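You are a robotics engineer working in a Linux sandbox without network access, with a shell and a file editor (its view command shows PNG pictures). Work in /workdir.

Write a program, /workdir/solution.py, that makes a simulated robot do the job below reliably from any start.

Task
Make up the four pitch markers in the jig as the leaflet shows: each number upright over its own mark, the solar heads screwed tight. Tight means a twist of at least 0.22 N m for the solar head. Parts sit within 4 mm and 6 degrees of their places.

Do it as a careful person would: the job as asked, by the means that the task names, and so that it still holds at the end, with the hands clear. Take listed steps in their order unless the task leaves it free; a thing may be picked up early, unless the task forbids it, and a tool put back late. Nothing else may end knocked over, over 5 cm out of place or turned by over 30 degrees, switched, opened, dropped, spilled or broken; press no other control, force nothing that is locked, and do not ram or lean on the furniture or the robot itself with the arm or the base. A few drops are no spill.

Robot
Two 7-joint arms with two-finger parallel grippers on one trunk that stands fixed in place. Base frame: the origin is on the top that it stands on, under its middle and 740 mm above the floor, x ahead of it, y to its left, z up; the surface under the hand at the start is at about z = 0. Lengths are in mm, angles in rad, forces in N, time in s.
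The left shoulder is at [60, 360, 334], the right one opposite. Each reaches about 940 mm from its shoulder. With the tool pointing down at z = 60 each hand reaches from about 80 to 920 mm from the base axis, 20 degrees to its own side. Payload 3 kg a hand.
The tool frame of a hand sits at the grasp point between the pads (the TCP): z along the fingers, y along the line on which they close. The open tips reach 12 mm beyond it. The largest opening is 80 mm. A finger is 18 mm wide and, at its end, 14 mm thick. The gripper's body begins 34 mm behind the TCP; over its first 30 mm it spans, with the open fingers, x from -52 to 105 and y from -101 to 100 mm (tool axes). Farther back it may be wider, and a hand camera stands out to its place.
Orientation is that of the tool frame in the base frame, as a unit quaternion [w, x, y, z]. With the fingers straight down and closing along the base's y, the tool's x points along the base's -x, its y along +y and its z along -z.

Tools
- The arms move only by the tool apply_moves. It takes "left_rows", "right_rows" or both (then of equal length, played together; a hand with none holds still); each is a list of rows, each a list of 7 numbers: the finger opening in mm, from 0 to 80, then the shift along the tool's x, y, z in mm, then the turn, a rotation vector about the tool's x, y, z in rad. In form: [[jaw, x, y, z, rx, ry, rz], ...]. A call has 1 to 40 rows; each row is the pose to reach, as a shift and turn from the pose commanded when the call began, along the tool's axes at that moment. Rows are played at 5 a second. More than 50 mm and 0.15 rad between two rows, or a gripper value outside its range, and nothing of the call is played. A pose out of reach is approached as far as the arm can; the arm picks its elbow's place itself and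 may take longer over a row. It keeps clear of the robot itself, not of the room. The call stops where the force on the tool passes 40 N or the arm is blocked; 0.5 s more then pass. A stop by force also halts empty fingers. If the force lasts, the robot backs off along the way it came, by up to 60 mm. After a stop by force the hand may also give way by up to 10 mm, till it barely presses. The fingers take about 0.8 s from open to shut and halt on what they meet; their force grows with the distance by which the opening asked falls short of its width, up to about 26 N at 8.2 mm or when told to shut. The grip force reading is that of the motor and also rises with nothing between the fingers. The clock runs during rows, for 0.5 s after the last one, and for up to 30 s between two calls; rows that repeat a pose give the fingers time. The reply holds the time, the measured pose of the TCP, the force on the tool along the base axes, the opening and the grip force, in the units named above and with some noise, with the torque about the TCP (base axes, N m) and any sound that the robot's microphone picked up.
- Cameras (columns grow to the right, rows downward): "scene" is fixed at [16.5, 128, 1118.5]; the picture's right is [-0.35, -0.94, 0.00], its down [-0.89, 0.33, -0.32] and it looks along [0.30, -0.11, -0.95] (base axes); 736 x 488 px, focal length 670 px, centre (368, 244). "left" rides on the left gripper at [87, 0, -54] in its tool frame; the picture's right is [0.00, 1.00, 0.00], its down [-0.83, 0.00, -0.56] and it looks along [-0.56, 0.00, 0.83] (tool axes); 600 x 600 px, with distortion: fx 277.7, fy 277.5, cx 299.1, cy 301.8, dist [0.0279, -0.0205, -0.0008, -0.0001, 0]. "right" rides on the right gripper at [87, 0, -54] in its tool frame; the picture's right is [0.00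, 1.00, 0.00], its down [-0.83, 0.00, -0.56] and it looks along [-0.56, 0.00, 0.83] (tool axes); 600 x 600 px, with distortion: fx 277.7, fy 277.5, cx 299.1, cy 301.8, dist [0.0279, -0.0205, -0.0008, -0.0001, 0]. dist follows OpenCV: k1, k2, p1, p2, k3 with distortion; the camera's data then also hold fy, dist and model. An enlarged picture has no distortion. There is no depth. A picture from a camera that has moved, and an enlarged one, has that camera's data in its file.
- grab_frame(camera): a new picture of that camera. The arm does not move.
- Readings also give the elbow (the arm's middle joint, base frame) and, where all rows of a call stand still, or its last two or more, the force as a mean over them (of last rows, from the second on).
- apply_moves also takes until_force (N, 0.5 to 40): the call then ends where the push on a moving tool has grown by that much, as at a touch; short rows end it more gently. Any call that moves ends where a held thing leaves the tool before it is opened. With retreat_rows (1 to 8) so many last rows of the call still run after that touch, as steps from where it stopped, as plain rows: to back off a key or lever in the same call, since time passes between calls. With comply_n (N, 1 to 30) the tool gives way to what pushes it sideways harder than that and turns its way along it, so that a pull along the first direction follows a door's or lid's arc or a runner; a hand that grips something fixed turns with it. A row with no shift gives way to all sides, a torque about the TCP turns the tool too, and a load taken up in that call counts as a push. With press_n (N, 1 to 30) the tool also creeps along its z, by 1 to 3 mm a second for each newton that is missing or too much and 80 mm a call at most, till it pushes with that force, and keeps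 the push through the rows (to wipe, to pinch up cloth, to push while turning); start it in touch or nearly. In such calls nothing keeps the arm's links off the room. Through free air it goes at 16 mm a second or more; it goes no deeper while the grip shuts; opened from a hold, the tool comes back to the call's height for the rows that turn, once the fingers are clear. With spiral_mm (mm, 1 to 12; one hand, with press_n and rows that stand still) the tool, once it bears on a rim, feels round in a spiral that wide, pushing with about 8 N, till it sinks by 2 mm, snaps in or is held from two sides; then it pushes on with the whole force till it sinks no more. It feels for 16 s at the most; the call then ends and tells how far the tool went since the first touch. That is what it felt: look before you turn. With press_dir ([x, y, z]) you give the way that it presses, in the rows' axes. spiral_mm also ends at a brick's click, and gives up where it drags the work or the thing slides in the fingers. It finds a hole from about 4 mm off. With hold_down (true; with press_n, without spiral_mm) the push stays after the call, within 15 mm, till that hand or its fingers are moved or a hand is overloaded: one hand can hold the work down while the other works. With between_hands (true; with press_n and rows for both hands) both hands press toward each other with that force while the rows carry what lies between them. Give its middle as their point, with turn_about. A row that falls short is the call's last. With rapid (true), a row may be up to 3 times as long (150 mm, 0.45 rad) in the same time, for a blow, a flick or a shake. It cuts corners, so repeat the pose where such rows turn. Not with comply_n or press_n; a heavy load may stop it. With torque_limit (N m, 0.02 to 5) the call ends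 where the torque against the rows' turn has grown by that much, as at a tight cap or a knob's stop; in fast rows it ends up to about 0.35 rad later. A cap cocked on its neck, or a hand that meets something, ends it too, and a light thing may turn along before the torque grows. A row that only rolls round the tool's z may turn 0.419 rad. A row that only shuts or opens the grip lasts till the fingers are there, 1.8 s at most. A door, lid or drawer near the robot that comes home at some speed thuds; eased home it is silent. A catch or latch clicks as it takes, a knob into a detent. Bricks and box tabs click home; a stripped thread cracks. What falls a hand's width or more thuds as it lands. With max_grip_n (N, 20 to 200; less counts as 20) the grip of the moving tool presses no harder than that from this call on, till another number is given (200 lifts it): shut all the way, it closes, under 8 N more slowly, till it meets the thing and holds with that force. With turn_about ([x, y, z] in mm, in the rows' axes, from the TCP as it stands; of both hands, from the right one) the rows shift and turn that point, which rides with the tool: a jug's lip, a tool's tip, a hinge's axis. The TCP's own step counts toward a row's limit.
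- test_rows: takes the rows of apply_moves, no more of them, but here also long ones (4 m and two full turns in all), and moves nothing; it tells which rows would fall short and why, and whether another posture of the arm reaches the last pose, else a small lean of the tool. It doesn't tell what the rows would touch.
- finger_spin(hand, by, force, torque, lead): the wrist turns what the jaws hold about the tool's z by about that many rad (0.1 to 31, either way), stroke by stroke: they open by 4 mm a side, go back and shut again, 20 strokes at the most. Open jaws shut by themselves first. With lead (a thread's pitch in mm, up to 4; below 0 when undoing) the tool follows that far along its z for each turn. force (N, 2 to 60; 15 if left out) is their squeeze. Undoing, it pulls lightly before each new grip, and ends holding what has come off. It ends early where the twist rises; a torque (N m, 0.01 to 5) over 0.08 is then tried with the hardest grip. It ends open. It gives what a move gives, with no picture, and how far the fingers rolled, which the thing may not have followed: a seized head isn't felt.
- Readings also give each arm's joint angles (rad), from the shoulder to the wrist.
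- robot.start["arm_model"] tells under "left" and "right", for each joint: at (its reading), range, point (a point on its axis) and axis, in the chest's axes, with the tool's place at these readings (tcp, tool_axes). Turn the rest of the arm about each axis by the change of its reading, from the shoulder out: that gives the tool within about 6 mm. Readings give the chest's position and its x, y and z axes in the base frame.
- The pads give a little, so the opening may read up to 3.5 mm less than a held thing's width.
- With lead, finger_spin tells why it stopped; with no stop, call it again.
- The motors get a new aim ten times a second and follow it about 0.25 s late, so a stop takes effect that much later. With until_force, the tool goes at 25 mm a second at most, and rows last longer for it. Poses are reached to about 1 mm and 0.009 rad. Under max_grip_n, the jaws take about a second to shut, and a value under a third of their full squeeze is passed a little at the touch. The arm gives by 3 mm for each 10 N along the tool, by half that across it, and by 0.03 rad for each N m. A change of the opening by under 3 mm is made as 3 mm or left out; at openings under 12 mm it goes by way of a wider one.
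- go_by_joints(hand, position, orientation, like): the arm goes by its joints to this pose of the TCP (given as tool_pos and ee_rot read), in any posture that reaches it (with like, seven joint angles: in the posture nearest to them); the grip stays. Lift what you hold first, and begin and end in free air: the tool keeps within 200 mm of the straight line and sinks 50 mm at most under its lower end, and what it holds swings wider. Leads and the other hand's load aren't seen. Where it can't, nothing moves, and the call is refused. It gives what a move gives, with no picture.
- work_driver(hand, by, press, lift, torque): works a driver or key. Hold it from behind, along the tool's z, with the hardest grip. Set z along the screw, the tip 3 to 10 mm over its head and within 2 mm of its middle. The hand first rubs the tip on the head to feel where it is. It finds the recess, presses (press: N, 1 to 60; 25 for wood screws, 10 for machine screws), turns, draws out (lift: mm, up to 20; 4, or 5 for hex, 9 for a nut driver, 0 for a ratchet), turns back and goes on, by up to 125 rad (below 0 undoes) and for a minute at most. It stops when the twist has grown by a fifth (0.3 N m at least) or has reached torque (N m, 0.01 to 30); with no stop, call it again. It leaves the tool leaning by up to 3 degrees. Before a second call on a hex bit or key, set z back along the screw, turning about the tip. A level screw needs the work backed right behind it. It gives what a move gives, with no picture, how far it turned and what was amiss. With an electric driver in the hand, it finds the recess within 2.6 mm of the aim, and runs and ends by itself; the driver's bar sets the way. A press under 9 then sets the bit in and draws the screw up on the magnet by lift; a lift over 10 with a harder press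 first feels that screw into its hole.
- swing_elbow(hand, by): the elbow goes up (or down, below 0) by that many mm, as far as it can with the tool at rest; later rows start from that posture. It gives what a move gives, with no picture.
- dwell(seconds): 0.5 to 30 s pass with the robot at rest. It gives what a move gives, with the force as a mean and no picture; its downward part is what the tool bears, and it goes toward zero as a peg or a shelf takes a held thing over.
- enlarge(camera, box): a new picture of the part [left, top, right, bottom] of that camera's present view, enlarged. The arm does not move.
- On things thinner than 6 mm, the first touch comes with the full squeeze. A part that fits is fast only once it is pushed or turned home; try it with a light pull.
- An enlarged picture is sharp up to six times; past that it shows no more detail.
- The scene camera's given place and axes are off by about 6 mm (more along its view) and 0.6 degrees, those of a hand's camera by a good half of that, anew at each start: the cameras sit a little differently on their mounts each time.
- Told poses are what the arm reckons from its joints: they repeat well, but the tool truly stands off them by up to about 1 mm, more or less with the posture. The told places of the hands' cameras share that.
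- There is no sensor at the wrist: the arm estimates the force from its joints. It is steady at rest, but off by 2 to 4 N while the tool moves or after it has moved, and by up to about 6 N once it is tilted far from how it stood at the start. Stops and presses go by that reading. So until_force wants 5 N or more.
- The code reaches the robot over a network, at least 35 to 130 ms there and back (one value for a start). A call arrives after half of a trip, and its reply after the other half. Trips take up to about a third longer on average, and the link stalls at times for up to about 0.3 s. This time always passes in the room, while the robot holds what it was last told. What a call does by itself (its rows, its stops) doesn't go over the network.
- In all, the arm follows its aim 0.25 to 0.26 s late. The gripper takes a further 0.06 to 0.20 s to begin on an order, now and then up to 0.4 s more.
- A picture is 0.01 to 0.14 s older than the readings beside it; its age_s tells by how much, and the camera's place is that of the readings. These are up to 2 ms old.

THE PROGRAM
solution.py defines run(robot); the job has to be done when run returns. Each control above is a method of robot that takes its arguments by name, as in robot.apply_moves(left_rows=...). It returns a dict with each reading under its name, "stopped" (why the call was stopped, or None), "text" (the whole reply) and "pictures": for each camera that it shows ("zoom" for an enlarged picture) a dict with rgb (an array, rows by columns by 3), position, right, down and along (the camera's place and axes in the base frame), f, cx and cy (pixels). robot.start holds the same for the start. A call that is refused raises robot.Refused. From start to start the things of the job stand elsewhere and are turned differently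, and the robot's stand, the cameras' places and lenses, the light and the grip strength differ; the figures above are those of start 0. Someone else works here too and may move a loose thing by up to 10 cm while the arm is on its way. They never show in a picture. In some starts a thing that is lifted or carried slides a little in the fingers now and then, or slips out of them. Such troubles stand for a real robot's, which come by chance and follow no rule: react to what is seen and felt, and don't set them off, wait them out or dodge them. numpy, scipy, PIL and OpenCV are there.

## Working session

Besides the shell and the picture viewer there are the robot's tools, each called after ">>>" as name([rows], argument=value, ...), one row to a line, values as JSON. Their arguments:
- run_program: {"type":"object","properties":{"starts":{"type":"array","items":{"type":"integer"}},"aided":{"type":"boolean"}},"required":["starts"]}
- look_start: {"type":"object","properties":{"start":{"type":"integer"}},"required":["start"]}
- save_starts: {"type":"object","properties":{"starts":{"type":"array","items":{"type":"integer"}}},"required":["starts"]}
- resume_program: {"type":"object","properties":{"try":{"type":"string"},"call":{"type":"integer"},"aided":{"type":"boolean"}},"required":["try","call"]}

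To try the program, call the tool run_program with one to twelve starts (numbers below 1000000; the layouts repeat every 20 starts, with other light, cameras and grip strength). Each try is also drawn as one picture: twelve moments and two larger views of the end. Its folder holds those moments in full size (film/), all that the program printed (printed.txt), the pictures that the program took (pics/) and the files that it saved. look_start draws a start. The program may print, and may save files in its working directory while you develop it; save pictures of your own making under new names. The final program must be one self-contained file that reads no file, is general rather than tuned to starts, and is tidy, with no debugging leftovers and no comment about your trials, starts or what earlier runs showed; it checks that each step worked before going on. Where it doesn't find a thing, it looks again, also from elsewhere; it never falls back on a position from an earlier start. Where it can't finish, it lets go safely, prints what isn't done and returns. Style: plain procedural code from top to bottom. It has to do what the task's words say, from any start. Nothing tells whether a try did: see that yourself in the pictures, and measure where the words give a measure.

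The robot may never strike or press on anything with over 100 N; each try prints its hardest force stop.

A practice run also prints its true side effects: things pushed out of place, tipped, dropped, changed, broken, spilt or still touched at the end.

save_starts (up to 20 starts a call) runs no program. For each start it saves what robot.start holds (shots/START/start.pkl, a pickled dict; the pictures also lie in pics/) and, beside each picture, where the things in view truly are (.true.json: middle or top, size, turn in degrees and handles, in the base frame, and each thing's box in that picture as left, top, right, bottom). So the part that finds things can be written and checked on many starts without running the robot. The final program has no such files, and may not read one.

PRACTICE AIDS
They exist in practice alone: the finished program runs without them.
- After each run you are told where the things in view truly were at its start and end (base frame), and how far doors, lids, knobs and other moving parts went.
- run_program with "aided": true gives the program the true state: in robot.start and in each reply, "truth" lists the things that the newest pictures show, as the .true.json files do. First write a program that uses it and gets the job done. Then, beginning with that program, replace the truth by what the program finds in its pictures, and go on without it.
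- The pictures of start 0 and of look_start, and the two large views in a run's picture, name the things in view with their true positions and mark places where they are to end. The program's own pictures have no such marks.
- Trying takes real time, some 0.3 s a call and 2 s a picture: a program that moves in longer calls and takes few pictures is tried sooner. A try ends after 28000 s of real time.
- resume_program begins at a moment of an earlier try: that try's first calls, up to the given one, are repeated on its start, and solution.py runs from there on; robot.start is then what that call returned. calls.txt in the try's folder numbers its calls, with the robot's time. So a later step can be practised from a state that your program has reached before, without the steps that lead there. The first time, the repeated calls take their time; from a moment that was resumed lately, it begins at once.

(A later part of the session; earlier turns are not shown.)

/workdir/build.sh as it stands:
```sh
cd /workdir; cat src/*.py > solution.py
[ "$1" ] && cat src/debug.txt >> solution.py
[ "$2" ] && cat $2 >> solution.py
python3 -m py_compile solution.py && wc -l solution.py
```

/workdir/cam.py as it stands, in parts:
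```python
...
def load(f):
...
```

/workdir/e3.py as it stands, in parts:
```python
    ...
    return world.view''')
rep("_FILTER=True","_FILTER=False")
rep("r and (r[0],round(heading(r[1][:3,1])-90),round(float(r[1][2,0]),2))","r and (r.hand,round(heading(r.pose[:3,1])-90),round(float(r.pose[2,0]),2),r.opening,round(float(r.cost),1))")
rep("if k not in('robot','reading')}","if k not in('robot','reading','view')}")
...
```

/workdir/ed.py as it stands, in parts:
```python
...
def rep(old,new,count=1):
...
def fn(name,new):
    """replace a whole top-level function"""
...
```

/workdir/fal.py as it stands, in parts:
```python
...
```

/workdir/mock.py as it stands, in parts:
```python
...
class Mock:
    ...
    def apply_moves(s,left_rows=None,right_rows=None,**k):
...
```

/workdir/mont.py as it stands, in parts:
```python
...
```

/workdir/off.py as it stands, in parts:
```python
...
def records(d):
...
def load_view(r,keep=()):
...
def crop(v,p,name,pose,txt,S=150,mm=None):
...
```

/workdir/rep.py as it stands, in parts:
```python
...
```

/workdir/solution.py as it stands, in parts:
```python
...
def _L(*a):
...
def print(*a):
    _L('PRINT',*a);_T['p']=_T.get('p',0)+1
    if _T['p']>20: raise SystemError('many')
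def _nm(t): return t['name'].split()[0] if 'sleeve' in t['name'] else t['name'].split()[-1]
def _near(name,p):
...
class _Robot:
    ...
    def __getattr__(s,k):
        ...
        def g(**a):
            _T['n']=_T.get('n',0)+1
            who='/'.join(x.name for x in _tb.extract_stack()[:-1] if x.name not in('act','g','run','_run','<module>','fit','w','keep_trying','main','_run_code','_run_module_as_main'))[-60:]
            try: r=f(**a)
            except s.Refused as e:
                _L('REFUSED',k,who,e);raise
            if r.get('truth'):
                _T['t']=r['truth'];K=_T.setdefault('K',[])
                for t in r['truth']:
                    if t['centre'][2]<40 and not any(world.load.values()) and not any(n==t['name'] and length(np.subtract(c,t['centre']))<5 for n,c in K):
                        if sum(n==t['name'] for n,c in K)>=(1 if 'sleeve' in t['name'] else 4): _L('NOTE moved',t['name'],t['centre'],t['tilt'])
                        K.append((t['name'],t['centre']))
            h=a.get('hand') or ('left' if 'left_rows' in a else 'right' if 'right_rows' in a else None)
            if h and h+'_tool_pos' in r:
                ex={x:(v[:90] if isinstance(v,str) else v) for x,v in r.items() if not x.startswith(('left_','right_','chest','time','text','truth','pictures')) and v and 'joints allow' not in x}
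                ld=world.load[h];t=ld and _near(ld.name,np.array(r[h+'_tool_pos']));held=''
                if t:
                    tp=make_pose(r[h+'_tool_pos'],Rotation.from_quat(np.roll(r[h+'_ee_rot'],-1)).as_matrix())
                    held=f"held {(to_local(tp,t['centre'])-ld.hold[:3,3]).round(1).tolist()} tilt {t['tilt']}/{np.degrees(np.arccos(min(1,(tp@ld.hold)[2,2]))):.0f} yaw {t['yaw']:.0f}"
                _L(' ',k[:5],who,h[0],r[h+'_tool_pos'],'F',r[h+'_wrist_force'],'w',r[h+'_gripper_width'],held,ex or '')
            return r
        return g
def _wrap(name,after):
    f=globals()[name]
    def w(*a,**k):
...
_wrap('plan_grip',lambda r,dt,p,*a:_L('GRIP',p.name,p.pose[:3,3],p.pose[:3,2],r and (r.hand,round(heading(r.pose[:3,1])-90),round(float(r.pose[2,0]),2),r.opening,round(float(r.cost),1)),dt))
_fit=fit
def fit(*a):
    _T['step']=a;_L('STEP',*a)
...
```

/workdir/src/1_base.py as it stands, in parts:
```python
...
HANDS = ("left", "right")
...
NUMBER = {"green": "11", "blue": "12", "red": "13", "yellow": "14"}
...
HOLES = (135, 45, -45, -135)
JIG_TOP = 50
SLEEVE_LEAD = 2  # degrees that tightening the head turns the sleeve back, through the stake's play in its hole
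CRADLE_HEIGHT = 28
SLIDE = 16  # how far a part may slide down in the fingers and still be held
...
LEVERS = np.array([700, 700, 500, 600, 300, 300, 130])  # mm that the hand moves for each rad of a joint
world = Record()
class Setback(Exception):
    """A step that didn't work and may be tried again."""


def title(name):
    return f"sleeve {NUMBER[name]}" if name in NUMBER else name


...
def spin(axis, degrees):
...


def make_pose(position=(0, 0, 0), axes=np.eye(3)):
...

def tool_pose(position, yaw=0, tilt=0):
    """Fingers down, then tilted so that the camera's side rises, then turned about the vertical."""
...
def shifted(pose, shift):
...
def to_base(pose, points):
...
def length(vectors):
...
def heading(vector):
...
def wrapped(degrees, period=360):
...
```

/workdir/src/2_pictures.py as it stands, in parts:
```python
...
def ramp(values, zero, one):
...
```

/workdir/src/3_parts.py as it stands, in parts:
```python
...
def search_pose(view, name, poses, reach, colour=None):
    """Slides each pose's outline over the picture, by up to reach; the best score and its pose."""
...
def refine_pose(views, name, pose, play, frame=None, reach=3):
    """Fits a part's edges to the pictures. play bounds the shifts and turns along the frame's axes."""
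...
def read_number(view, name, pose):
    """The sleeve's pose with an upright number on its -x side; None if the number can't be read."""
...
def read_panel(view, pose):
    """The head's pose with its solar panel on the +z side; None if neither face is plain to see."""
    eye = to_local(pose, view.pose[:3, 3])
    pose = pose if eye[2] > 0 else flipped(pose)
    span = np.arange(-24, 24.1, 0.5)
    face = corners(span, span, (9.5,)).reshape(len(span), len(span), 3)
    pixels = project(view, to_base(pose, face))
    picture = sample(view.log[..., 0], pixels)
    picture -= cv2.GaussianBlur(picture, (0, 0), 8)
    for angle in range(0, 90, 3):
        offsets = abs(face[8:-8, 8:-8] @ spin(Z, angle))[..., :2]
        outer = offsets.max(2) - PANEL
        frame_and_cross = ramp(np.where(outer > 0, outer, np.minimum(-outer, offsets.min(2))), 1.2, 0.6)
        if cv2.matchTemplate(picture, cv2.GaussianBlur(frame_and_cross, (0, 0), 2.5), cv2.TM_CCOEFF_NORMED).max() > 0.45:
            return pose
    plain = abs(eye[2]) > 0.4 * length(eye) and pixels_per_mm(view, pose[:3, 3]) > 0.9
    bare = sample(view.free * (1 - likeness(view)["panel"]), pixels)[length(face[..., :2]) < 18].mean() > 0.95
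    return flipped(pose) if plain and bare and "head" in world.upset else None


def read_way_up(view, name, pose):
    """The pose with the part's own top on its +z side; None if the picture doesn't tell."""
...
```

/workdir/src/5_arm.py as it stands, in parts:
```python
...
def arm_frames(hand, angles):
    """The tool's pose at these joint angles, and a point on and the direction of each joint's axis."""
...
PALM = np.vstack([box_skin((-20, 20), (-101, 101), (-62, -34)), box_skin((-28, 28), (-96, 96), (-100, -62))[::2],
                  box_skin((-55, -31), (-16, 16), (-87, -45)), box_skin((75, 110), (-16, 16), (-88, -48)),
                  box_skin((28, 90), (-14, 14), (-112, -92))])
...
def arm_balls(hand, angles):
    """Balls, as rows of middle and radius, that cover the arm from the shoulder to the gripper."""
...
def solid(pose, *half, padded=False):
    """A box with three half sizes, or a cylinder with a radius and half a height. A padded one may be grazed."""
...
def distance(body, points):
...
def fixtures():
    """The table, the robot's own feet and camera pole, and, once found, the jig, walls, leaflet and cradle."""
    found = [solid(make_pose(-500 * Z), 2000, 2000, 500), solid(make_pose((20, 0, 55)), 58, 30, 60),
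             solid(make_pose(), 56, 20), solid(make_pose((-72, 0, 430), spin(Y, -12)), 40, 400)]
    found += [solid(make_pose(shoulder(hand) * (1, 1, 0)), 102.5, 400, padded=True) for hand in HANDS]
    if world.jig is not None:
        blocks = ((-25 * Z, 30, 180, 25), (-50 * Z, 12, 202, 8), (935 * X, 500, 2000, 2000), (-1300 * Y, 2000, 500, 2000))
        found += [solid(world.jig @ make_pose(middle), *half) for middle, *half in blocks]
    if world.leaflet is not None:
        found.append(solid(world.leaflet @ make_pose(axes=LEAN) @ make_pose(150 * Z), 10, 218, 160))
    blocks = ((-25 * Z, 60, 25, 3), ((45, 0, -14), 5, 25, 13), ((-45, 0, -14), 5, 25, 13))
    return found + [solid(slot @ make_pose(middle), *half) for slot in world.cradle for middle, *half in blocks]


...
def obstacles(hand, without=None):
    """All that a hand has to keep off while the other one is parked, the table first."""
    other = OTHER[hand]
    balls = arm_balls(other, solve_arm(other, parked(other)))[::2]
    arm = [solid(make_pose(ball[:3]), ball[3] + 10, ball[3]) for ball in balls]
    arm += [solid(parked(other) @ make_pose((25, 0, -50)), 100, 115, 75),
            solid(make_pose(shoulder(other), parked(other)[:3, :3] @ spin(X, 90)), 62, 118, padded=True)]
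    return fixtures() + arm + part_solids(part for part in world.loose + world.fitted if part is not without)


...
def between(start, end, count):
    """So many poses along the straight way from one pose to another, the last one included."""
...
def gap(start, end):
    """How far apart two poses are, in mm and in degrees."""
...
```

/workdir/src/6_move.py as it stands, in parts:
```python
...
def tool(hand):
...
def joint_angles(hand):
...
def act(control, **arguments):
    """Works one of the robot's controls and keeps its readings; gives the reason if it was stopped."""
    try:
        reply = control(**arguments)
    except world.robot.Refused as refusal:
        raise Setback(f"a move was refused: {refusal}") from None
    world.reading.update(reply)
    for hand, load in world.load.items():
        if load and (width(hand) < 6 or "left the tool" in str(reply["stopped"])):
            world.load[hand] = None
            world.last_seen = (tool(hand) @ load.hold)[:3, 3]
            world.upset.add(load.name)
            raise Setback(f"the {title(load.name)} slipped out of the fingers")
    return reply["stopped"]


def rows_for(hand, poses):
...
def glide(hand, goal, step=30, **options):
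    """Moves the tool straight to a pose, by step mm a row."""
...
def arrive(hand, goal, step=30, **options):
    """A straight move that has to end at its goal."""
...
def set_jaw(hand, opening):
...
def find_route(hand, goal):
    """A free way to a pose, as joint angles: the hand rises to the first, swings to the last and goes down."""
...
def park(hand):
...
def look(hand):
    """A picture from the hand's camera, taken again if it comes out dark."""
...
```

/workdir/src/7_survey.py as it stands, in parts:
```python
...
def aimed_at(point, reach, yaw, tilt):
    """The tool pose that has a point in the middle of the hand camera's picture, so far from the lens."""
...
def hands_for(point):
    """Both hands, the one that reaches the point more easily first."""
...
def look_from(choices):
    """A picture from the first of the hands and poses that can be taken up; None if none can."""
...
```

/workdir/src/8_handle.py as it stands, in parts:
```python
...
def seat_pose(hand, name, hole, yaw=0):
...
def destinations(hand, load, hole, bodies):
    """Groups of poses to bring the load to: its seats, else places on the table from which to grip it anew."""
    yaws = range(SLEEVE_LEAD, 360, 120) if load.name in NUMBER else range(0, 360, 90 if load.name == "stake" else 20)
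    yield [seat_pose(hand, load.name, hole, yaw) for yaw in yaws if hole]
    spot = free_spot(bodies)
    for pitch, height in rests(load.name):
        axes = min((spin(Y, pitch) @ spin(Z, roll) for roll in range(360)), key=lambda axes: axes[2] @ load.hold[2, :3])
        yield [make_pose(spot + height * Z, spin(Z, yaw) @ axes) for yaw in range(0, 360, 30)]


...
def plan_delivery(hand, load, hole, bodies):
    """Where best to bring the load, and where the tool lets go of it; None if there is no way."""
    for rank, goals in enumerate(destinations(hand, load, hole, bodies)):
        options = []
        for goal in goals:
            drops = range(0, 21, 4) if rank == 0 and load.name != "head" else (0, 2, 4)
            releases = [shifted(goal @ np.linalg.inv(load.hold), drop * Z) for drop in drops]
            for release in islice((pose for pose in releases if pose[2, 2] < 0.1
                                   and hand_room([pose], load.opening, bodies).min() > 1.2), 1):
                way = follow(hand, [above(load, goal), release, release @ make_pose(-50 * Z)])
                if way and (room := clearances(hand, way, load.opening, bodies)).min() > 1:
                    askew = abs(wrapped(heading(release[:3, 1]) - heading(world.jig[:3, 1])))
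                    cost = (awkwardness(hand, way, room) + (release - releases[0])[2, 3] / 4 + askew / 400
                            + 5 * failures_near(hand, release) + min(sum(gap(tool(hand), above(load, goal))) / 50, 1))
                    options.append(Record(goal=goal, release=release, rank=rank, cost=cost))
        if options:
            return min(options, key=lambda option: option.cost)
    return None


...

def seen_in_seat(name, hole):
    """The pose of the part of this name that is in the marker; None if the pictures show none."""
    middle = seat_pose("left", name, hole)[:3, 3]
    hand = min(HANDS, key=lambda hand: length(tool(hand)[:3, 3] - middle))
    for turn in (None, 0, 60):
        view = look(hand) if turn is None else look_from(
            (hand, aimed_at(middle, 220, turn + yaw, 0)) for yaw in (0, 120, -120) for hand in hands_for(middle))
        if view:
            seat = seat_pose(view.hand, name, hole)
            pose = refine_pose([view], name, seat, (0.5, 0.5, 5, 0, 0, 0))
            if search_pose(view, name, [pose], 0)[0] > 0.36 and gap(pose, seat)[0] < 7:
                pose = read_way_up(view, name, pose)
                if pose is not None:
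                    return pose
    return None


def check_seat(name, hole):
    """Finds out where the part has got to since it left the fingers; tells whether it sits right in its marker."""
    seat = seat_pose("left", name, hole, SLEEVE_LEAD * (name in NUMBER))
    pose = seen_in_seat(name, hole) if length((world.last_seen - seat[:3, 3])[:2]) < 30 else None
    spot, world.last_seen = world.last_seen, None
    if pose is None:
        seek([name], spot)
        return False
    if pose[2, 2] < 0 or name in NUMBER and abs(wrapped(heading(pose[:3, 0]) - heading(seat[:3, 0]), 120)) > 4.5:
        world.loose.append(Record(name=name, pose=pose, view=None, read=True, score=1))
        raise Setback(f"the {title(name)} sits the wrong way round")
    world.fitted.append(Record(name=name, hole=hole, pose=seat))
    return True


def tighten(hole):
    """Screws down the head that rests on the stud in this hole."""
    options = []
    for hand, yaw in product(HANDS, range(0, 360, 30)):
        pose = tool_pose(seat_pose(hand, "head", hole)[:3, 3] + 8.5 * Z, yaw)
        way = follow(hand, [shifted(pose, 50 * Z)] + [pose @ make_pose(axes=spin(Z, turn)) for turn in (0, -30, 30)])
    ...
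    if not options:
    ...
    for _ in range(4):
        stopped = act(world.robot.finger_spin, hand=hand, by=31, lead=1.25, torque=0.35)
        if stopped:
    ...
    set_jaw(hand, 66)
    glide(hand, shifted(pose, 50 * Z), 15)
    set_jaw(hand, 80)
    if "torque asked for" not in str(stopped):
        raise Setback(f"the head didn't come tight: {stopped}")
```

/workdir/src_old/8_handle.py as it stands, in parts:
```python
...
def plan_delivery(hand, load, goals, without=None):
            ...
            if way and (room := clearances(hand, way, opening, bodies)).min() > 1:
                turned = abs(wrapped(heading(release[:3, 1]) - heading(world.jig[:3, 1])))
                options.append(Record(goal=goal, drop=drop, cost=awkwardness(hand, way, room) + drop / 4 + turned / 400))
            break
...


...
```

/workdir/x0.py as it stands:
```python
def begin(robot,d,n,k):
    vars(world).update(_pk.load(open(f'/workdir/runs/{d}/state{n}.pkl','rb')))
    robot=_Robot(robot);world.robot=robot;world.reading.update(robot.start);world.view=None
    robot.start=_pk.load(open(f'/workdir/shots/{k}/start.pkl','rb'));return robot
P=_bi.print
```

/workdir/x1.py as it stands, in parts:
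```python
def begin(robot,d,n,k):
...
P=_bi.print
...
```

```bash
cd /workdir; cat x0.py > x1.py; cat >> x1.py <<'E'
def gbj(hand,angles):
    pose = arm_frames(hand, angles)[0]
    turn = np.roll(Rotation.from_matrix(pose[:3, :3]).as_quat(), 1)
    try: act(world.robot.go_by_joints, hand=hand, position=pose[:3, 3].tolist(),orientation=turn.tolist(), like=list(map(float,angles)));return True
    except Setback as e: return False
def run(robot):
    robot=begin(robot,'026_start30',65,10);h='left'
    a=joint_angles(h);b=np.array([-0.12,0.04,0,2.67,1.12,1.48,-2.74])
    P([gbj(h,q) for q in np.linspace(a,b,12)[1:]],joint_angles(h))
    P('back',gbj(h,a),joint_angles(h))
    for k in (1,2,3,5):
        for s in (-.1,.1):
            q=a.copy();q[k]+=s;P(k,s,gbj(h,q),gbj(h,a),end='; ')
    r=robot.apply_moves(**rows_for(h,[arm_frames(h,q)[0] for q in np.linspace(joint_angles(h),b,30)[1:]]));world.reading.update(r);P(r['text'][:300],joint_angles(h))
    P(gbj(h,b),joint_angles(h))
E
./build.sh debug x1.py
```

```text
1493 solution.py
```

>>> resume_program(try="026_start30", call=64)

```text
start 30: the program ran to its end; ended at 158 s after 30 calls; force stops 0; side effects: wm stake1 is still touched; picture: runs/027_start30/film.png
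truly, at the start (base frame, mm): marker stake middle [309.0, 349.0, 28.0], turned -125.0 degrees; green number sleeve middle [233.0, 115.0, 25.0], turned 130.0 degrees; marker lens middle [144.0, -162.0, 14.0], turned 163.0 degrees; marker stake middle [281.0, 308.0, 28.0], turned -125.0 degrees; blue number sleeve middle [264.0, -43.0, 25.0], turned 9.0 degrees; marker lens middle [313.0, -334.0, 14.0], turned -66.0 degrees; marker stake middle [253.0, 267.0, 28.0], turned -125.0 degrees; red number sleeve middle [496.0, 101.0, 25.0], turned -90.0 degrees; marker lens middle [608.0, -201.0, 14.0], turned 113.0 degrees; marker stake middle [224.0, 225.0, 28.0], turned -125.0 degrees; yellow number sleeve middle [479.0, 305.0, 25.0], turned 51.0 degrees; marker lens middle [340.0, -120.0, 14.0], turned 7.0 degrees; solar head middle [385.0, -195.0, 9.0], turned -82.0 degrees; solar head middle [487.0, -32.0, 9.0], turned 103.0 degrees; solar head middle [412.0, -334.0, 9.0], turned 89.0 degrees; solar head middle [522.0, -352.0, 9.0], turned -156.0 degrees
truly, at the end (base frame, mm): marker stake middle [309.0, 349.0, 28.0], turned -125.0 degrees; green number sleeve middle [233.0, 115.0, 25.0], turned 130.0 degrees; marker lens middle [144.0, -162.0, 14.0], turned 163.0 degrees; marker stake middle [375.0, 216.0, 177.0], turned -180.0 degrees; blue number sleeve middle [264.0, -43.0, 25.0], turned 9.0 degrees; marker lens middle [313.0, -334.0, 14.0], turned -66.0 degrees; marker stake middle [253.0, 267.0, 28.0], turned -125.0 degrees; red number sleeve middle [496.0, 101.0, 25.0], turned -90.0 degrees; marker lens middle [608.0, -201.0, 14.0], turned 113.0 degrees; marker stake middle [224.0, 225.0, 28.0], turned -125.0 degrees; yellow number sleeve middle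 [479.0, 305.0, 25.0], turned 51.0 degrees; marker lens middle [340.0, -120.0, 14.0], turned 7.0 degrees; solar head middle [385.0, -195.0, 9.0], turned -82.0 degrees; solar head middle [487.0, -32.0, 9.0], turned 103.0 degrees; solar head middle [412.0, -334.0, 9.0], turned 89.0 degrees; solar head middle [522.0, -352.0, 9.0], turned -156.0 degrees
[True, True, True, True, True, True, True, True, True, True, True] [ 0.024  0.044 -0.145  2.667  1.121  1.487 -2.74 ]
back False [ 0.024  0.044 -0.145  2.667  1.121  1.487 -2.74 ]
1 -0.1 False False; 1 0.1 False False; 2 -0.1 False False; 2 0.1 False False; 3 -0.1 True True; 3 0.1 True True; 5 -0.1 True True; 5 0.1 True True; time_s: 156.2
left_tool_pos: [375.7, 218.3, 199.8]
left_ee_rot: [0.372, 0.626, 0.487, -0.482]
left_wrist_force: [-0.1, 1.3, -0.8]
left_torque: [-0.44, 0.03, 0.08]
left_gripper_width: 14.7
left_grip_force: 24.8
left_joint angles: [0.337, 0.044, -0.457, 2.672, 1.136, 1.497, -2.745]
left_elbow: [154.9, [ 0.337  0.044 -0.457  2.672  1.136  1.497 -2.745]
True [ 0.052  0.044 -0.173  2.669  1.122  1.491 -2.74 ]
```

```bash
cd /workdir; python3 - <<'E'
from ed import *
fn('go_to','''
def turn_joints(hand, start, end):
    """Turns the joints evenly from one posture to another; in halves if the way is long or is refused."""
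    span, pose = max(abs(end - start) * LEVERS), arm_frames(hand, end)[0]
    if span < 600:
        turn = np.roll(Rotation.from_matrix(pose[:3, :3]).as_quat(), 1)
        try:
            return act(world.robot.go_by_joints, hand=hand, position=pose[:3, 3].tolist(),
                       orientation=turn.tolist(), like=end.tolist())
        except Refusal:
            if span < 40:
                raise
    return turn_joints(hand, start, (start + end) / 2) or turn_joints(hand, (start + end) / 2, end)


def go_to(hand, goal):
    first, *stops = find_route(hand, goal)
    lift = (arm_frames(hand, first)[0] - tool(hand))[:3, 3]
    if length(lift) > 8:
        glide(hand, shifted(tool(hand), lift))
    for stop in stops:
        if stopped := turn_joints(hand, joint_angles(hand), stop):
            raise Setback(f"the {hand} arm was stopped: {stopped}")
    if gap(tool(hand), goal)[0] > 3:
        arrive(hand, goal)
''')
rep('''    """A step that didn't work and may be tried again."""
''','''    """A step that didn't work and may be tried again."""


class Refusal(Setback):
    """A move that the robot didn't begin."""
''')
rep('raise Setback(f"a move was refused','raise Refusal(f"a move was refused')
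rep('''    for angle in range(0, 90, 3):
        offsets''','''    matches = 0
    for angle in range(0, 90, 3):
        offsets''')
rep('''        frame_and_cross = ramp(np.where(outer > 0, outer, np.minimum(-outer, offsets.min(2))), 1.2, 0.6)
        if cv2.matchTemplate(picture, cv2.GaussianBlur(frame_and_cross, (0, 0), 2.5), cv2.TM_CCOEFF_NORMED).max() > 0.45:
            return pose
''','''        frame_and_cross = ramp(np.where(outer > 0, outer, np.minimum(-outer, offsets.min(2))), 1.2, 0.6)
        pattern = cv2.GaussianBlur(frame_and_cross, (0, 0), 2.5)
        matches = np.maximum(matches, cv2.matchTemplate(picture, pattern, cv2.TM_CCOEFF_NORMED))
    if matches.max() > 0.45:
        return pose @ make_pose(face[40:-40, 40:-40].reshape(-1, 3)[matches.argmax()] * (1, 1, 0))
''')
rep("np.arange(-24, 24.1, 0.5)","np.arange(-29, 29.1, 0.5)");rep("face[8:-8, 8:-8]","face[18:-18, 18:-18]")
E
cat x0.py > x1.py; cat >> x1.py <<'E'
import re
def run(robot):
    robot=begin(robot,'026_start30',56,10);h='left';park('right')
    for z,x,yaw,tilt,d in [(z,110,yaw,0,-Y) for z in (130,270,420) for yaw in (-100,-140,-180)]+[(130,250,-135,-35,(-.7,-.7,0)),(130,250,-90,0,-X),(130,250,-180,0,-X),(300,250,-90,0,-X),(300,250,-180,0,-X)]:
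        try:
            p=tool_pose((x,-60 if d[1]==-1 else -170 if d[1] else 0,z),yaw,tilt);go_to(h,p)
            r=robot.apply_moves(**rows_for(h,between(tool(h),shifted(p,260*np.array(d)),20)));world.reading.update(r)
            B=[solid(b.pose,*b.half) for b in obstacles(h)];n=len(fixtures());q=joint_angles(h);b=arm_balls(h,q)[7:];sk=to_base(tool(h),PALM)
            f=lambda bs:(round(min(distance(y,sk).min() for y in bs)),round(min((distance(y,b[:,:3])-b[:,3]).min() for y in bs)))
            P(z,yaw,tool(h)[:2,3].round(),re.findall('would meet (.*?);',r['text'])[:1],'pole',f(B[1:4]),'base',f(B[5:6]),'arm',f(B[n:n+17]),'j2',f(B[n+17:n+18]))
            glide(h,p)
        except Setback as e: P(z,yaw,e)
E
./build.sh debug x1.py
```

```text
1505 solution.py
```

>>> resume_program(try="026_start30", call=56)

```text
start 30: the program ran to its end; ended at 205 s after 56 calls; force stops 0; side effects: none; picture: runs/028_start30/film.png
truly, at the start (base frame, mm): marker stake middle [309.0, 349.0, 28.0], turned -125.0 degrees; green number sleeve middle [233.0, 115.0, 25.0], turned 130.0 degrees; marker lens middle [144.0, -162.0, 14.0], turned 163.0 degrees; marker stake middle [281.0, 308.0, 28.0], turned -125.0 degrees; blue number sleeve middle [264.0, -43.0, 25.0], turned 9.0 degrees; marker lens middle [313.0, -334.0, 14.0], turned -66.0 degrees; marker stake middle [253.0, 267.0, 28.0], turned -125.0 degrees; red number sleeve middle [496.0, 101.0, 25.0], turned -90.0 degrees; marker lens middle [608.0, -201.0, 14.0], turned 113.0 degrees; marker stake middle [224.0, 225.0, 28.0], turned -125.0 degrees; yellow number sleeve middle [479.0, 305.0, 25.0], turned 51.0 degrees; marker lens middle [340.0, -120.0, 14.0], turned 7.0 degrees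; solar head middle [385.0, -195.0, 9.0], turned -82.0 degrees; solar head middle [487.0, -32.0, 9.0], turned 103.0 degrees; solar head middle [412.0, -334.0, 9.0], turned 89.0 degrees; solar head middle [522.0, -352.0, 9.0], turned -156.0 degrees
truly, at the end (base frame, mm): marker stake middle [309.0, 349.0, 28.0], turned -125.0 degrees; green number sleeve middle [233.0, 115.0, 25.0], turned 130.0 degrees; marker lens middle [144.0, -162.0, 14.0], turned 163.0 degrees; marker stake middle [281.0, 308.0, 28.0], turned -125.0 degrees; blue number sleeve middle [264.0, -43.0, 25.0], turned 9.0 degrees; marker lens middle [313.0, -334.0, 14.0], turned -66.0 degrees; marker stake middle [253.0, 267.0, 28.0], turned -125.0 degrees; red number sleeve middle [496.0, 101.0, 25.0], turned -90.0 degrees; marker lens middle [608.0, -201.0, 14.0], turned 113.0 degrees; marker stake middle [224.0, 225.0, 28.0], turned -125.0 degrees; yellow number sleeve middle [479.0, 305.0, 25.0], turned 51.0 degrees; marker lens middle [340.0, -120.0, 14.0], turned 7.0 degrees; solar head middle [385.0, -195.0, 9.0], turned -82.0 degrees; solar head middle [487.0, -32.0, 9.0], turned 103.0 degrees; solar head middle [412.0, -334.0, 9.0], turned 89.0 degrees; solar head middle [522.0, -352.0, 9.0], turned -156.0 degrees
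130 -100 [ 110. -171.] ['the other arm'] pole (77, 27) base (38, 42) arm (82, 68) j2 (60, 25)
130 -140 [ 110. -170.] ['the other arm'] pole (69, 25) base (31, 41) arm (69, 68) j2 (50, 25)
130 -180 [ 110. -170.] ['the other arm'] pole (64, 27) base (-9, 41) arm (43, 67) j2 (43, 25)
270 -100 [ 110. -159.] ['the other arm'] pole (95, 40) base (49, 52) arm (75, 78) j2 (30, 36)
270 -140 [ 111. -161.] ['the other arm'] pole (82, 42) base (38, 51) arm (65, 78) j2 (14, 36)
270 -180 [ 111. -112.] ['the other arm'] pole (92, 19) base (47, 98) arm (74, 125) j2 (30, 82)
420 -100 [ 111. -232.] ['the other arm'] pole (174, 89) base (56, 112) arm (30, 4) j2 (58, 114)
420 -140 [ 111. -261.] ['the other arm'] pole (178, 90) base (54, 108) arm (9, -25) j2 (58, 113)
420 -180 [ 111. -199.] ['the other arm'] pole (151, 90) base (54, 121) arm (27, 36) j2 (58, 120)
130 -135 [ 141. -280.] ["the robot's body"] pole (153, 126) base (-8, 40) arm (56, 68) j2 (46, 31)
130 -90 [104.  -0.] ["the robot's body"] pole (-22, 5) base (203, 208) arm (236, 232) j2 (194, 184)
130 -180 [55.  1.] ["the robot's body"] pole (-23, -9) base (158, 206) arm (193, 222) j2 (152, 177)
300 -90 [65.  1.] ["the robot's body"] pole (-24, 7) base (203, 210) arm (219, 222) j2 (174, 191)
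300 -180 [17. -0.] ["the robot's body"] pole (-24, -7) base (157, 212) arm (163, 207) j2 (127, 194)
```

```bash
cd /workdir; export OMP_NUM_THREADS=1; python3 - <<'E'
import pickle,numpy as np,cv2,glob
for k in range(20):
    s=pickle.load(open(f'/workdir/shots/{k}/start.pkl','rb'));print(k,'head' in s['text'],np.round(s['pictures']['scene']['position']).tolist(),np.round(s['chest position']).tolist(),np.round(s['arm_model']['left']['point'][0]).tolist(),end=' | ')
ims=[cv2.imread(sorted(glob.glob(f'runs/026_start{k}/film/*'))[-1]) for k in (29,31)];print(ims[0].shape)
cv2.imwrite('m.png',np.hstack([cv2.resize(i,(600,600*i.shape[0]//i.shape[1])) for i in ims]))
E
grep -l "head pan" runs/*/log.txt
```

```text
0 False [16.0, 128.0, 1118.0] [-0.0, 0.0, 334.0] [60.0, 360.0, 0.0] | 1 False [63.0, 78.0, 1085.0] [-0.0, 0.0, 334.0] [60.0, 360.0, 0.0] | 2 False [-37.0, 135.0, 1122.0] [-0.0, 0.0, 334.0] [60.0, 360.0, 0.0] | 3 False [-151.0, 391.0, 1517.0] [-0.0, 0.0, 334.0] [60.0, 360.0, 0.0] | 4 False [6.0, 936.0, 338.0] [-0.0, 0.0, 334.0] [60.0, 360.0, 0.0] | 5 False [36.0, 19.0, 1082.0] [-0.0, -0.0, 334.0] [60.0, 360.0, 0.0] | 6 False [-25.0, 115.0, 1156.0] [0.0, 0.0, 334.0] [60.0, 360.0, 0.0] | 7 False [-129.0, 38.0, 1187.0] [-0.0, 0.0, 334.0] [60.0, 360.0, 0.0] | 8 False [-52.0, 48.0, 1089.0] [-0.0, 0.0, 334.0] [60.0, 360.0, 0.0] | 9 False [78.0, -32.0, 1141.0] [-0.0, -0.0, 334.0] [60.0, 360.0, 0.0] | 10 False [77.0, 247.0, 1088.0] [-0.0, -0.0, 334.0] [60.0, 360.0, 0.0] | 11 False [67.0, 186.0, 1180.0] [-0.0, 0.0, 334.0] [60.0, 360.0, 0.0] | 12 False [41.0, 85.0, 1097.0] [0.0, 0.0, 334.0] [60.0, 360.0, 0.0] | 13 False [171.0, 948.0, 504.0] [0.0, -0.0, 334.0] [60.0, 360.0, 0.0] | 14 False [-30.0, -836.0, 784.0] [-0.0, -0.0, 334.0] [60.0, 360.0, 0.0] | 15 False [30.0, 119.0,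 1132.0] [0.0, 0.0, 334.0] [60.0, 360.0, 0.0] | 16 False [15.0, 48.0, 1207.0] [0.0, -0.0, 334.0] [60.0, 360.0, 0.0] | 17 False [19.0, -892.0, 892.0] [0.0, 0.0, 334.0] [60.0, 360.0, 0.0] | 18 False [49.0, 47.0, 1099.0] [-0.0, -0.0, 334.0] [60.0, 360.0, 0.0] | 19 False [-35.0, 74.0, 1088.0] [-0.0, -0.0, 334.0] [60.0, 360.0, 0.0] | (400, 640, 3)
runs/026_start29/log.txt
```

View /workdir/m.png

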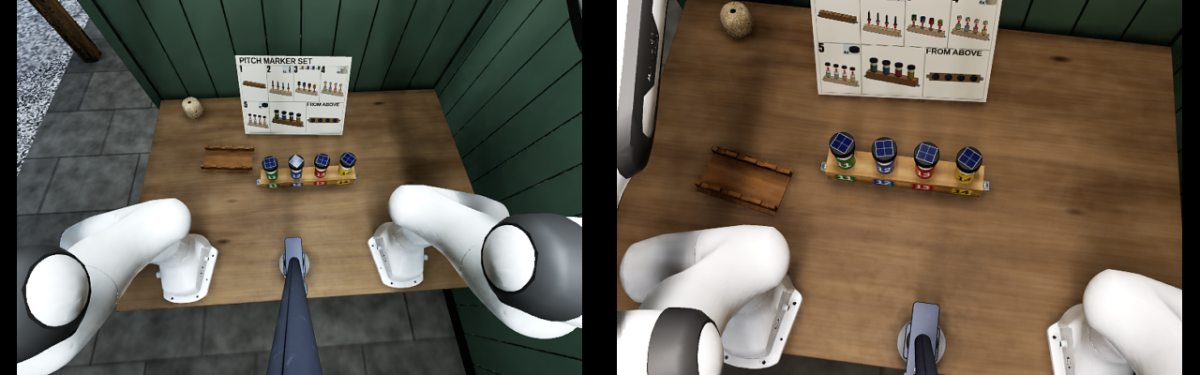

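```bash
cd /workdir; python3 - <<'E'
from ed import *
rep("62, 118, padded=True","62, 145, padded=True")
rep("spin(Y, -12)), 40, 400)]","spin(Y, -12)), 40, 400, padded=True)]")
fn('seen_in_seat','''
def read_seat(view, name, hole):
    """The pose of the part of this name that is in the marker; None if the picture shows none."""
    seat = seat_pose(view.hand, name, hole)
    pose = refine_pose([view], name, seat, (1, 1, 5, 0, 0, 0))
    there = search_pose(view, name, [pose], 0)[0] > 0.36 and gap(pose, seat)[0] < 7
    return read_way_up(view, name, pose) if there or name in NUMBER else None


def seen_in_seat(name, hole):
    """Reads a seat from where the nearer hand stands, then from elsewhere."""
    middle = seat_pose("left", name, hole)[:3, 3]
    pose = read_seat(look(min(HANDS, key=lambda hand: length(tool(hand)[:3, 3] - middle))), name, hole)
    for turn in (0, 60):
        if pose is None:
            view = look_from((hand, aimed_at(middle, 220, turn + yaw, 0)) for yaw in (0, 120, -120) for hand in hands_for(middle))
            pose = view and read_seat(view, name, hole)
    return pose


def askew(sleeve):
    """The degrees by which the number of a sleeve in this pose is turned away from the jig's front."""
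    return wrapped(heading(sleeve[:3, 0]) - heading(world.jig[:3, 0]), 120)
''')
rep('''    seat = seat_pose("left", name, hole, SLEEVE_LEAD * (name in NUMBER))''','''    seat = seat_pose("left", name, hole)''')
rep("abs(wrapped(heading(pose[:3, 0]) - heading(seat[:3, 0]), 120)) > 4.5","abs(askew(pose)) > 4.5")
rep("range(SLEEVE_LEAD, 360, 120) if load.name in NUMBER else range(0, 360, 90 if load.name == \"stake\" else 20)","range(0, 360, 120 if load.name in NUMBER else 90 if load.name == \"stake\" else 20)")
rep("SLEEVE_LEAD = 2  # degrees that tightening the head turns the sleeve back, through the stake's play in its hole\n","")
rep("askew = abs(wrapped(heading(release","turned = abs(wrapped(heading(release");rep("askew / 400","turned / 400")
rep('''def tighten(hole):''','''def straighten(hand, hole):
    """Turns a marker by its head, within the stake's play in the hole, till its number is over the mark."""
    colour = next(part.name for part in world.fitted if part.hole == hole and part.name in NUMBER)
    for count in range(4):
        sleeve = read_seat(look(hand), colour, hole)
        if sleeve is None:
            raise Setback(f"the number {NUMBER[colour]} doesn't show")
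        if abs(askew(sleeve)) < 2.5 + count / 2:
            return
        if count < 3:
            set_jaw(hand, 0)
            goal = tool(hand) @ make_pose(axes=spin(Z, np.clip(askew(sleeve), -5, 5)))
            act(world.robot.apply_moves, **rows_for(hand, between(tool(hand), goal, 10) + [goal]), torque_limit=0.12)
            set_jaw(hand, 66)
    print(f"the number {NUMBER[colour]} stays turned by {askew(sleeve):.0f} degrees")


def tighten(hole):''')
rep('''    glide(hand, shifted(pose, 50 * Z), 15)
    set_jaw(hand, 80)
    if "torque asked for" not in str(stopped):
        raise Setback(f"the head didn't come tight: {stopped}")
''','''    if "torque asked for" not in str(stopped):
        raise Setback(f"the head didn't come tight: {stopped}")
    straighten(hand, hole)
    glide(hand, shifted(tool(hand), 50 * Z), 15)
''')
rep("torque=0.35","torque=0.45")
rep("_fit=fit\n","""def _rs(r,dt,v,name,hole):
    if name in NUMBER:
        p=seat_pose('left',name,hole)[:3,3];t=_near(name,p);s=_near('stake',p)
        _L('SEAT',name,r is not None and askew(r),t and wrapped(t['yaw']+90,120),s and length(s['centre']-p)<20 and wrapped(s['yaw'],90))
_wrap('read_seat',_rs)
_fit=fit
""")
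E
./build.sh debug
```

```text
1516 solution.py
```

>>> run_program(starts=[28,30], aided=true)

```text
start 28: the program ran to its end; ended at 1294 s after 501 calls; force stops 0; side effects: none; picture: runs/029_start28/film.png
truly, at the start (base frame, mm): marker stake middle [298.0, 336.0, 28.0], turned -129.0 degrees; green number sleeve middle [203.0, -196.0, 25.0], turned -158.0 degrees; marker lens middle [283.0, -116.0, 14.0], turned -38.0 degrees; marker stake middle [266.0, 298.0, 28.0], turned -129.0 degrees; blue number sleeve middle [503.0, 156.0, 25.0], turned -146.0 degrees; marker lens middle [449.0, 79.0, 14.0], turned -64.0 degrees; marker stake middle [235.0, 259.0, 28.0], turned -129.0 degrees; red number sleeve middle [464.0, -220.0, 25.0], turned 167.0 degrees; marker lens middle [141.0, -75.0, 14.0], turned -178.0 degrees; marker stake middle [203.0, 220.0, 28.0], turned -129.0 degrees; yellow number sleeve middle [183.0, 60.0, 25.0], turned -108.0 degrees; marker lens middle [404.0, -308.0, 14.0], turned -28.0 degrees; solar head middle [264.0, -338.0, 9.0], turned -39.0 degrees; solar head middle [550.0, -294.0, 9.0], turned -95.0 degrees; solar head middle [488.0, -13.0, 9.0], turned -79.0 degrees; solar head middle [443.0, -107.0, 9.0], turned 84.0 degrees
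truly, at the end (base frame, mm): green number sleeve middle [374.0, 216.0, 80.0], turned -91.0 degrees; blue number sleeve middle [375.0, 125.0, 80.0], turned -89.0 degrees; red number sleeve middle [374.0, 35.0, 80.0], turned 147.0 degrees; yellow number sleeve middle [374.0, -55.0, 80.0], turned 149.0 degrees; marker lens middle [374.0, -55.0, 119.0], turned 12.0 degrees; solar head middle [374.0, -55.0, 142.0], turned 71.0 degrees; solar head middle [374.0, 35.0, 142.0], turned -92.0 degrees; solar head middle [374.0, 215.0, 142.0], turned 105.0 degrees; solar head middle [374.0, 125.0, 142.0], turned 36.0 degrees

start 30: the program ran to its end; ended at 1260 s after 481 calls; force stops 0; side effects: none; picture: runs/029_start30/film.png
truly, at the start (base frame, mm): marker stake middle [309.0, 349.0, 28.0], turned -125.0 degrees; green number sleeve middle [233.0, 115.0, 25.0], turned 130.0 degrees; marker lens middle [144.0, -162.0, 14.0], turned 163.0 degrees; marker stake middle [281.0, 308.0, 28.0], turned -125.0 degrees; blue number sleeve middle [264.0, -43.0, 25.0], turned 9.0 degrees; marker lens middle [313.0, -334.0, 14.0], turned -66.0 degrees; marker stake middle [253.0, 267.0, 28.0], turned -125.0 degrees; red number sleeve middle [496.0, 101.0, 25.0], turned -90.0 degrees; marker lens middle [608.0, -201.0, 14.0], turned 113.0 degrees; marker stake middle [224.0, 225.0, 28.0], turned -125.0 degrees; yellow number sleeve middle [479.0, 305.0, 25.0], turned 51.0 degrees; marker lens middle [340.0, -120.0, 14.0], turned 7.0 degrees; solar head middle [385.0, -195.0, 9.0], turned -82.0 degrees; solar head middle [487.0, -32.0, 9.0], turned 103.0 degrees; solar head middle [412.0, -334.0, 9.0], turned 89.0 degrees; solar head middle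 [522.0, -352.0, 9.0], turned -156.0 degrees
truly, at the end (base frame, mm): marker stake middle [374.0, -55.0, 73.0], turned 0.0 degrees; green number sleeve middle [374.0, 215.0, 80.0], turned 31.0 degrees; marker lens middle [374.0, 126.0, 119.0], turned -135.0 degrees; blue number sleeve middle [373.0, 125.0, 80.0], turned -89.0 degrees; marker lens middle [374.0, -55.0, 119.0], turned -7.0 degrees; red number sleeve middle [374.0, 34.0, 80.0], turned -90.0 degrees; marker lens middle [374.0, 34.0, 119.0], turned 93.0 degrees; yellow number sleeve middle [375.0, -55.0, 80.0], turned 148.0 degrees; marker lens middle [374.0, 215.0, 119.0], turned 149.0 degrees; solar head middle [374.0, 125.0, 142.0], turned -91.0 degrees; solar head middle [374.0, 215.0, 142.0], turned -27.0 degrees; solar head middle [374.0, 35.0, 142.0], turned 99.0 degrees; solar head middle [374.0, -55.0, 142.0], turned -131.0 degrees
```

```bash
cd /workdir; python3 rep.py; for d in runs/029*; do grep -h SEAT $d/log.txt | cut -d' ' -f4- | tr '\n' ';'; echo; done; grep -h straighten runs/029_start28/log.txt | grep -v set_jaw | cut -c1-200; grep -h "finge" runs/029_start28/log.txt | head -3 | cut -c1-400
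```

```text
== runs/029_start28

 1 [92 180s] NOTE moved marker stake [501, 300, 16] 98
 4 [175 356s] apply pick/arrive/glide l [203.2, -195.3, 95.7] w 42.9 held [-1, -0.3, 9.5] tilt 0/0 yaw -158
 12 [345 683s] apply pick/arrive/glide r [488.8, -12.8, 61.7] w 2.2 held [-1.6, -1.1, 48.7] tilt 0/0 yaw -82 {'stopped': 'the held thing left the tool; the commanded pose is 
 12 [345 684s] PRINT the head slipped out of the fingers
 14 [445 1082s] PRINT the number 13 doesn't show+
 15 [487 1260s] PRINT the number 14 doesn't show
 16 [501 1294s] END 187.99
== runs/029_start30

 12 [348 755s] PRINT the number 11 doesn't show+
 14 [427 1069s] PRINT the number 13 doesn't show+
 16 [481 1260s] END 182.83
green -1.0 0.0 0.0;blue 0.01 -1.0 0.0;red 2.0 2.0 0.0;yellow -0.99 -2.0 0.0;green -5.0 -5.0 -4.0;green -1.0 -1.0 0.0;blue 2.0 1.0 1.0;red False -3.0 -4.0;red False -2.0 -4.0;red -1.99 -3.0 -4.0;yellow False -6.0 -4.0;yellow -6.0 -6.0 -3.0;yellow -1.0 -1.0 1.0;
green -2.06 -1.0 0.0;blue -0.0 0.0 0.0;red -1.06 0.0 1.0;yellow -1.06 -2.0 0.0;green False -3.0 -2.0;green False -5.0 -4.0;green -5.06 -4.0 -3.0;green 0.94 1.0 2.0;blue -4.0 -3.0 -4.0;blue 0.0 1.0 0.0;red False -5.0 -4.0;red False -5.0 -4.0;red -3.0 -3.0 -3.0;red -0.0 0.0 0.0;yellow -6.06 -7.0 -4.0;yellow -1.06 -2.0 0.0;
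[379 820s]   apply tighten/straighten l [373.4, 214.8, 146.6] F [-0.4, -0.7, 0.8] w 52.8  
[495 1282s]   apply tighten/straighten l [374.2, -54.5, 150.2] F [-0.5, -1.5, 1.8] w 52.6  
[345 684s] PRINT the head slipped out of the fingers
[375 744s]   finge tighten l [373.5, 215.2, 146.7] F [-0.5, -0.2, 0.2] w 67.8  {'stopped': 'the twist at the wrist rose to the torque asked for', 'fingers rolled': 19.007, 'strokes': 8}
[409 873s]   finge tighten l [374.1, 125.5, 146.2] F [0.0, -0.6, 1.4] w 68.2  {'stopped': 'the twist at the wrist rose to the torque asked for', 'fingers rolled': 18.483, 'strokes': 8}
```

```bash
cd /workdir; export OMP_NUM_THREADS=1; cat > t21.py <<'E'
from off import *
import off
bt=off.best_turn;L=[]
def b2(i,w,p): r=bt(i,w,p);L.append((round(r[0],2),round(w.mean(),3)));return r
off.best_turn=b2
ims=[]
for d in sorted(glob.glob('runs/029_*')):
    for r in records(d):
        if 'straighten' in r['who']:
            v=load_view(r);h=r['step'][1];n=list(NUMBER)[HOLES.index(h)];L.clear();q=read_seat(v,n,h);s=seat_pose(v.hand,n,h);m=max(L)
            p=refine_pose([v],n,s,(1,1,5,0,0,0));L.clear();q2=read_number(v,n,s)
            ims.append(crop(v,s[:3,3],n,p,f"y{heading(r['tool'][:3,1])-90:.0f} z{r['tool'][2,3]:.0f} dz{(p-s)[2,3]:.1f}\n{m[0]:.2f} {m[1]:.3f} {q is not None and round(askew(q))}\n{max(L)[0]:.2f} {q2 is not None and round(askew(q2))}",140))
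ims+=[ims[0]*0]*(-len(ims)%8)
cv2.imwrite('m.png',np.vstack([np.hstack(ims[i:i+8]) for i in range(0,len(ims),8)]))
E
python3 t21.py; awk '/STEP stake 45/{f=1} /STEP stake -45/{f=0} f' runs/029_start28/log.txt | grep -E "GRIP|put/glide|DONE|SEE" | cut -c1-150
```

```text
[76 139s] GRIP stake [234.79, 259.35, 28.0] [0.77, -0.63, 0.0] ('left', -39, 0.5, 30, 17.2) 4.26
[81 154s]   SEE stake:0.90/0.6 stake:0.86/0.4 stake:0.76/0.4
[81 154s] GRIP stake [234.84, 259.36, 28.0] [0.78, -0.63, 0.0] ('left', -39, 0.5, 30, 15.3) 4.09
[91 173s]   apply put/glide l [520.0, 311.4, 17.2] F [-1.8, -0.1, 3.2] w 15.0 held [0.6, -0.8, -0.1] tilt 98/98 yaw -60 
[93 181s]   apply put/glide l [546.7, 326.9, 56.5] F [-0.9, -1.2, 2.0] w 30.1  
[94 184s] GRIP stake [202.97, 220.42, 28.0] [0.77, -0.63, 0.0] ('right', -39, 0.71, 30, 11.8) 4.17
[100 198s]   SEE stake:0.95/1.1 stake:0.88/1.2
[100 198s] GRIP stake [203.39, 220.98, 28.0] [0.78, -0.63, 0.0] ('right', -39, 0.71, 30, 9.9) 4.15
[112 222s]   apply put/glide r [374.5, 123.6, 97.3] F [-0.7, -0.2, 4.2] w 15.8 held [0.4, 0.2, 0.3] tilt 0/0 yaw -1 
[114 227s]   apply put/glide r [374.6, 87.7, 132.1] F [-0.3, -1.2, -0.5] w 29.8  
[117 231s] DONE stake 45 ([-0.2, -0.2, -0.0], -1.0, 0) []
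```

View /workdir/m.png

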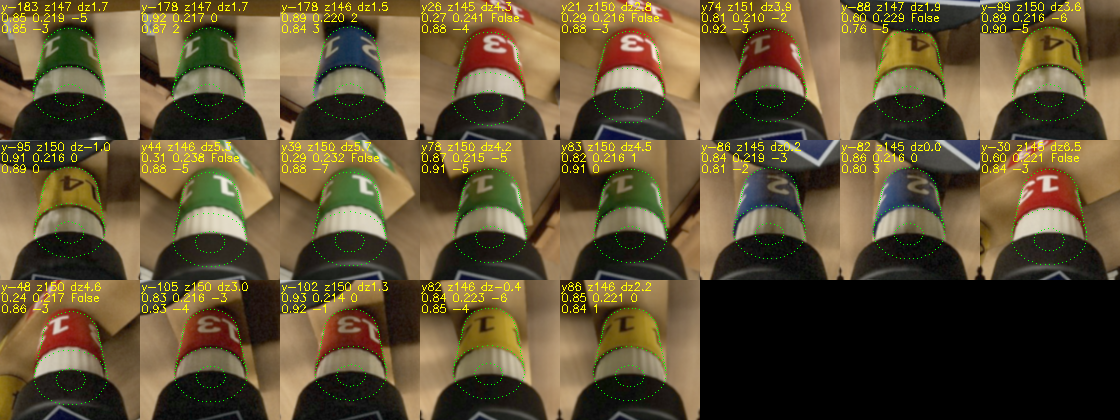

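```bash
cd /workdir; python3 - <<'E'
from ed import *
fn('read_seat','''
def read_seat(view, name, hole):
    """The pose of the part of this name that is in the marker; None if the picture shows none."""
    seat = seat_pose(view.hand, name, hole)
    if name in NUMBER:
        return read_number(view, name, refine_pose([view], name, seat, (1, 1, 0, 0, 0, 0)))
    pose = refine_pose([view], name, seat, (0.5, 0.5, 5, 0, 0, 0))
    there = search_pose(view, name, [pose], 0)[0] > 0.36 and gap(pose, seat)[0] < 7
    return read_way_up(view, name, pose) if there else None
''')
rep("_FILTER=False\n","_FILTER=False;_DROP=0;_MAXP=20\n")
rep("_T['p']>20","_T['p']>_MAXP")
rep("            try: r=f(**a)\n","""            h=a.get('hand') or ('left' if 'left_rows' in a else 'right' if 'right_rows' in a else None)
            G=_T.setdefault('g',np.random.default_rng(int(np.sum(s._r.start['pictures']['left']['rgb'])) if _DROP else 0))
            drop=h and world.load[h] and ('carry' in who or 'pick' in who) and _T.setdefault('d',[]).count(_T.get('step'))<1 and G.random()<_DROP
            if drop and k=='go_by_joints':
                q=joint_angles(h)+G.uniform(.2,1)*(a['like']-joint_angles(h));p=arm_frames(h,q)[0]
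                a=dict(hand=h,like=q.tolist(),position=p[:3,3].tolist(),orientation=np.roll(Rotation.from_matrix(p[:3,:3]).as_quat(),1).tolist())
            try:
                r=f(**a)
                if drop:
                    _T['d'].append(_T.get('step'));_L('NOTE drop',world.load[h].name,np.round(r[h+'_tool_pos']));_T['n']+=2
                    s._r.apply_moves(**{h+'_rows':[[r[h+'_gripper_width']+14,0,0,0,0,0,0]]*2});r=s._r.apply_moves(**{h+'_rows':[[0,0,0,0,0,0,0]]*2})
""")
E
echo "_DROP=0.15;_MAXP=40" > x2.py; ./build.sh debug x2.py
```

```text
1529 solution.py
```

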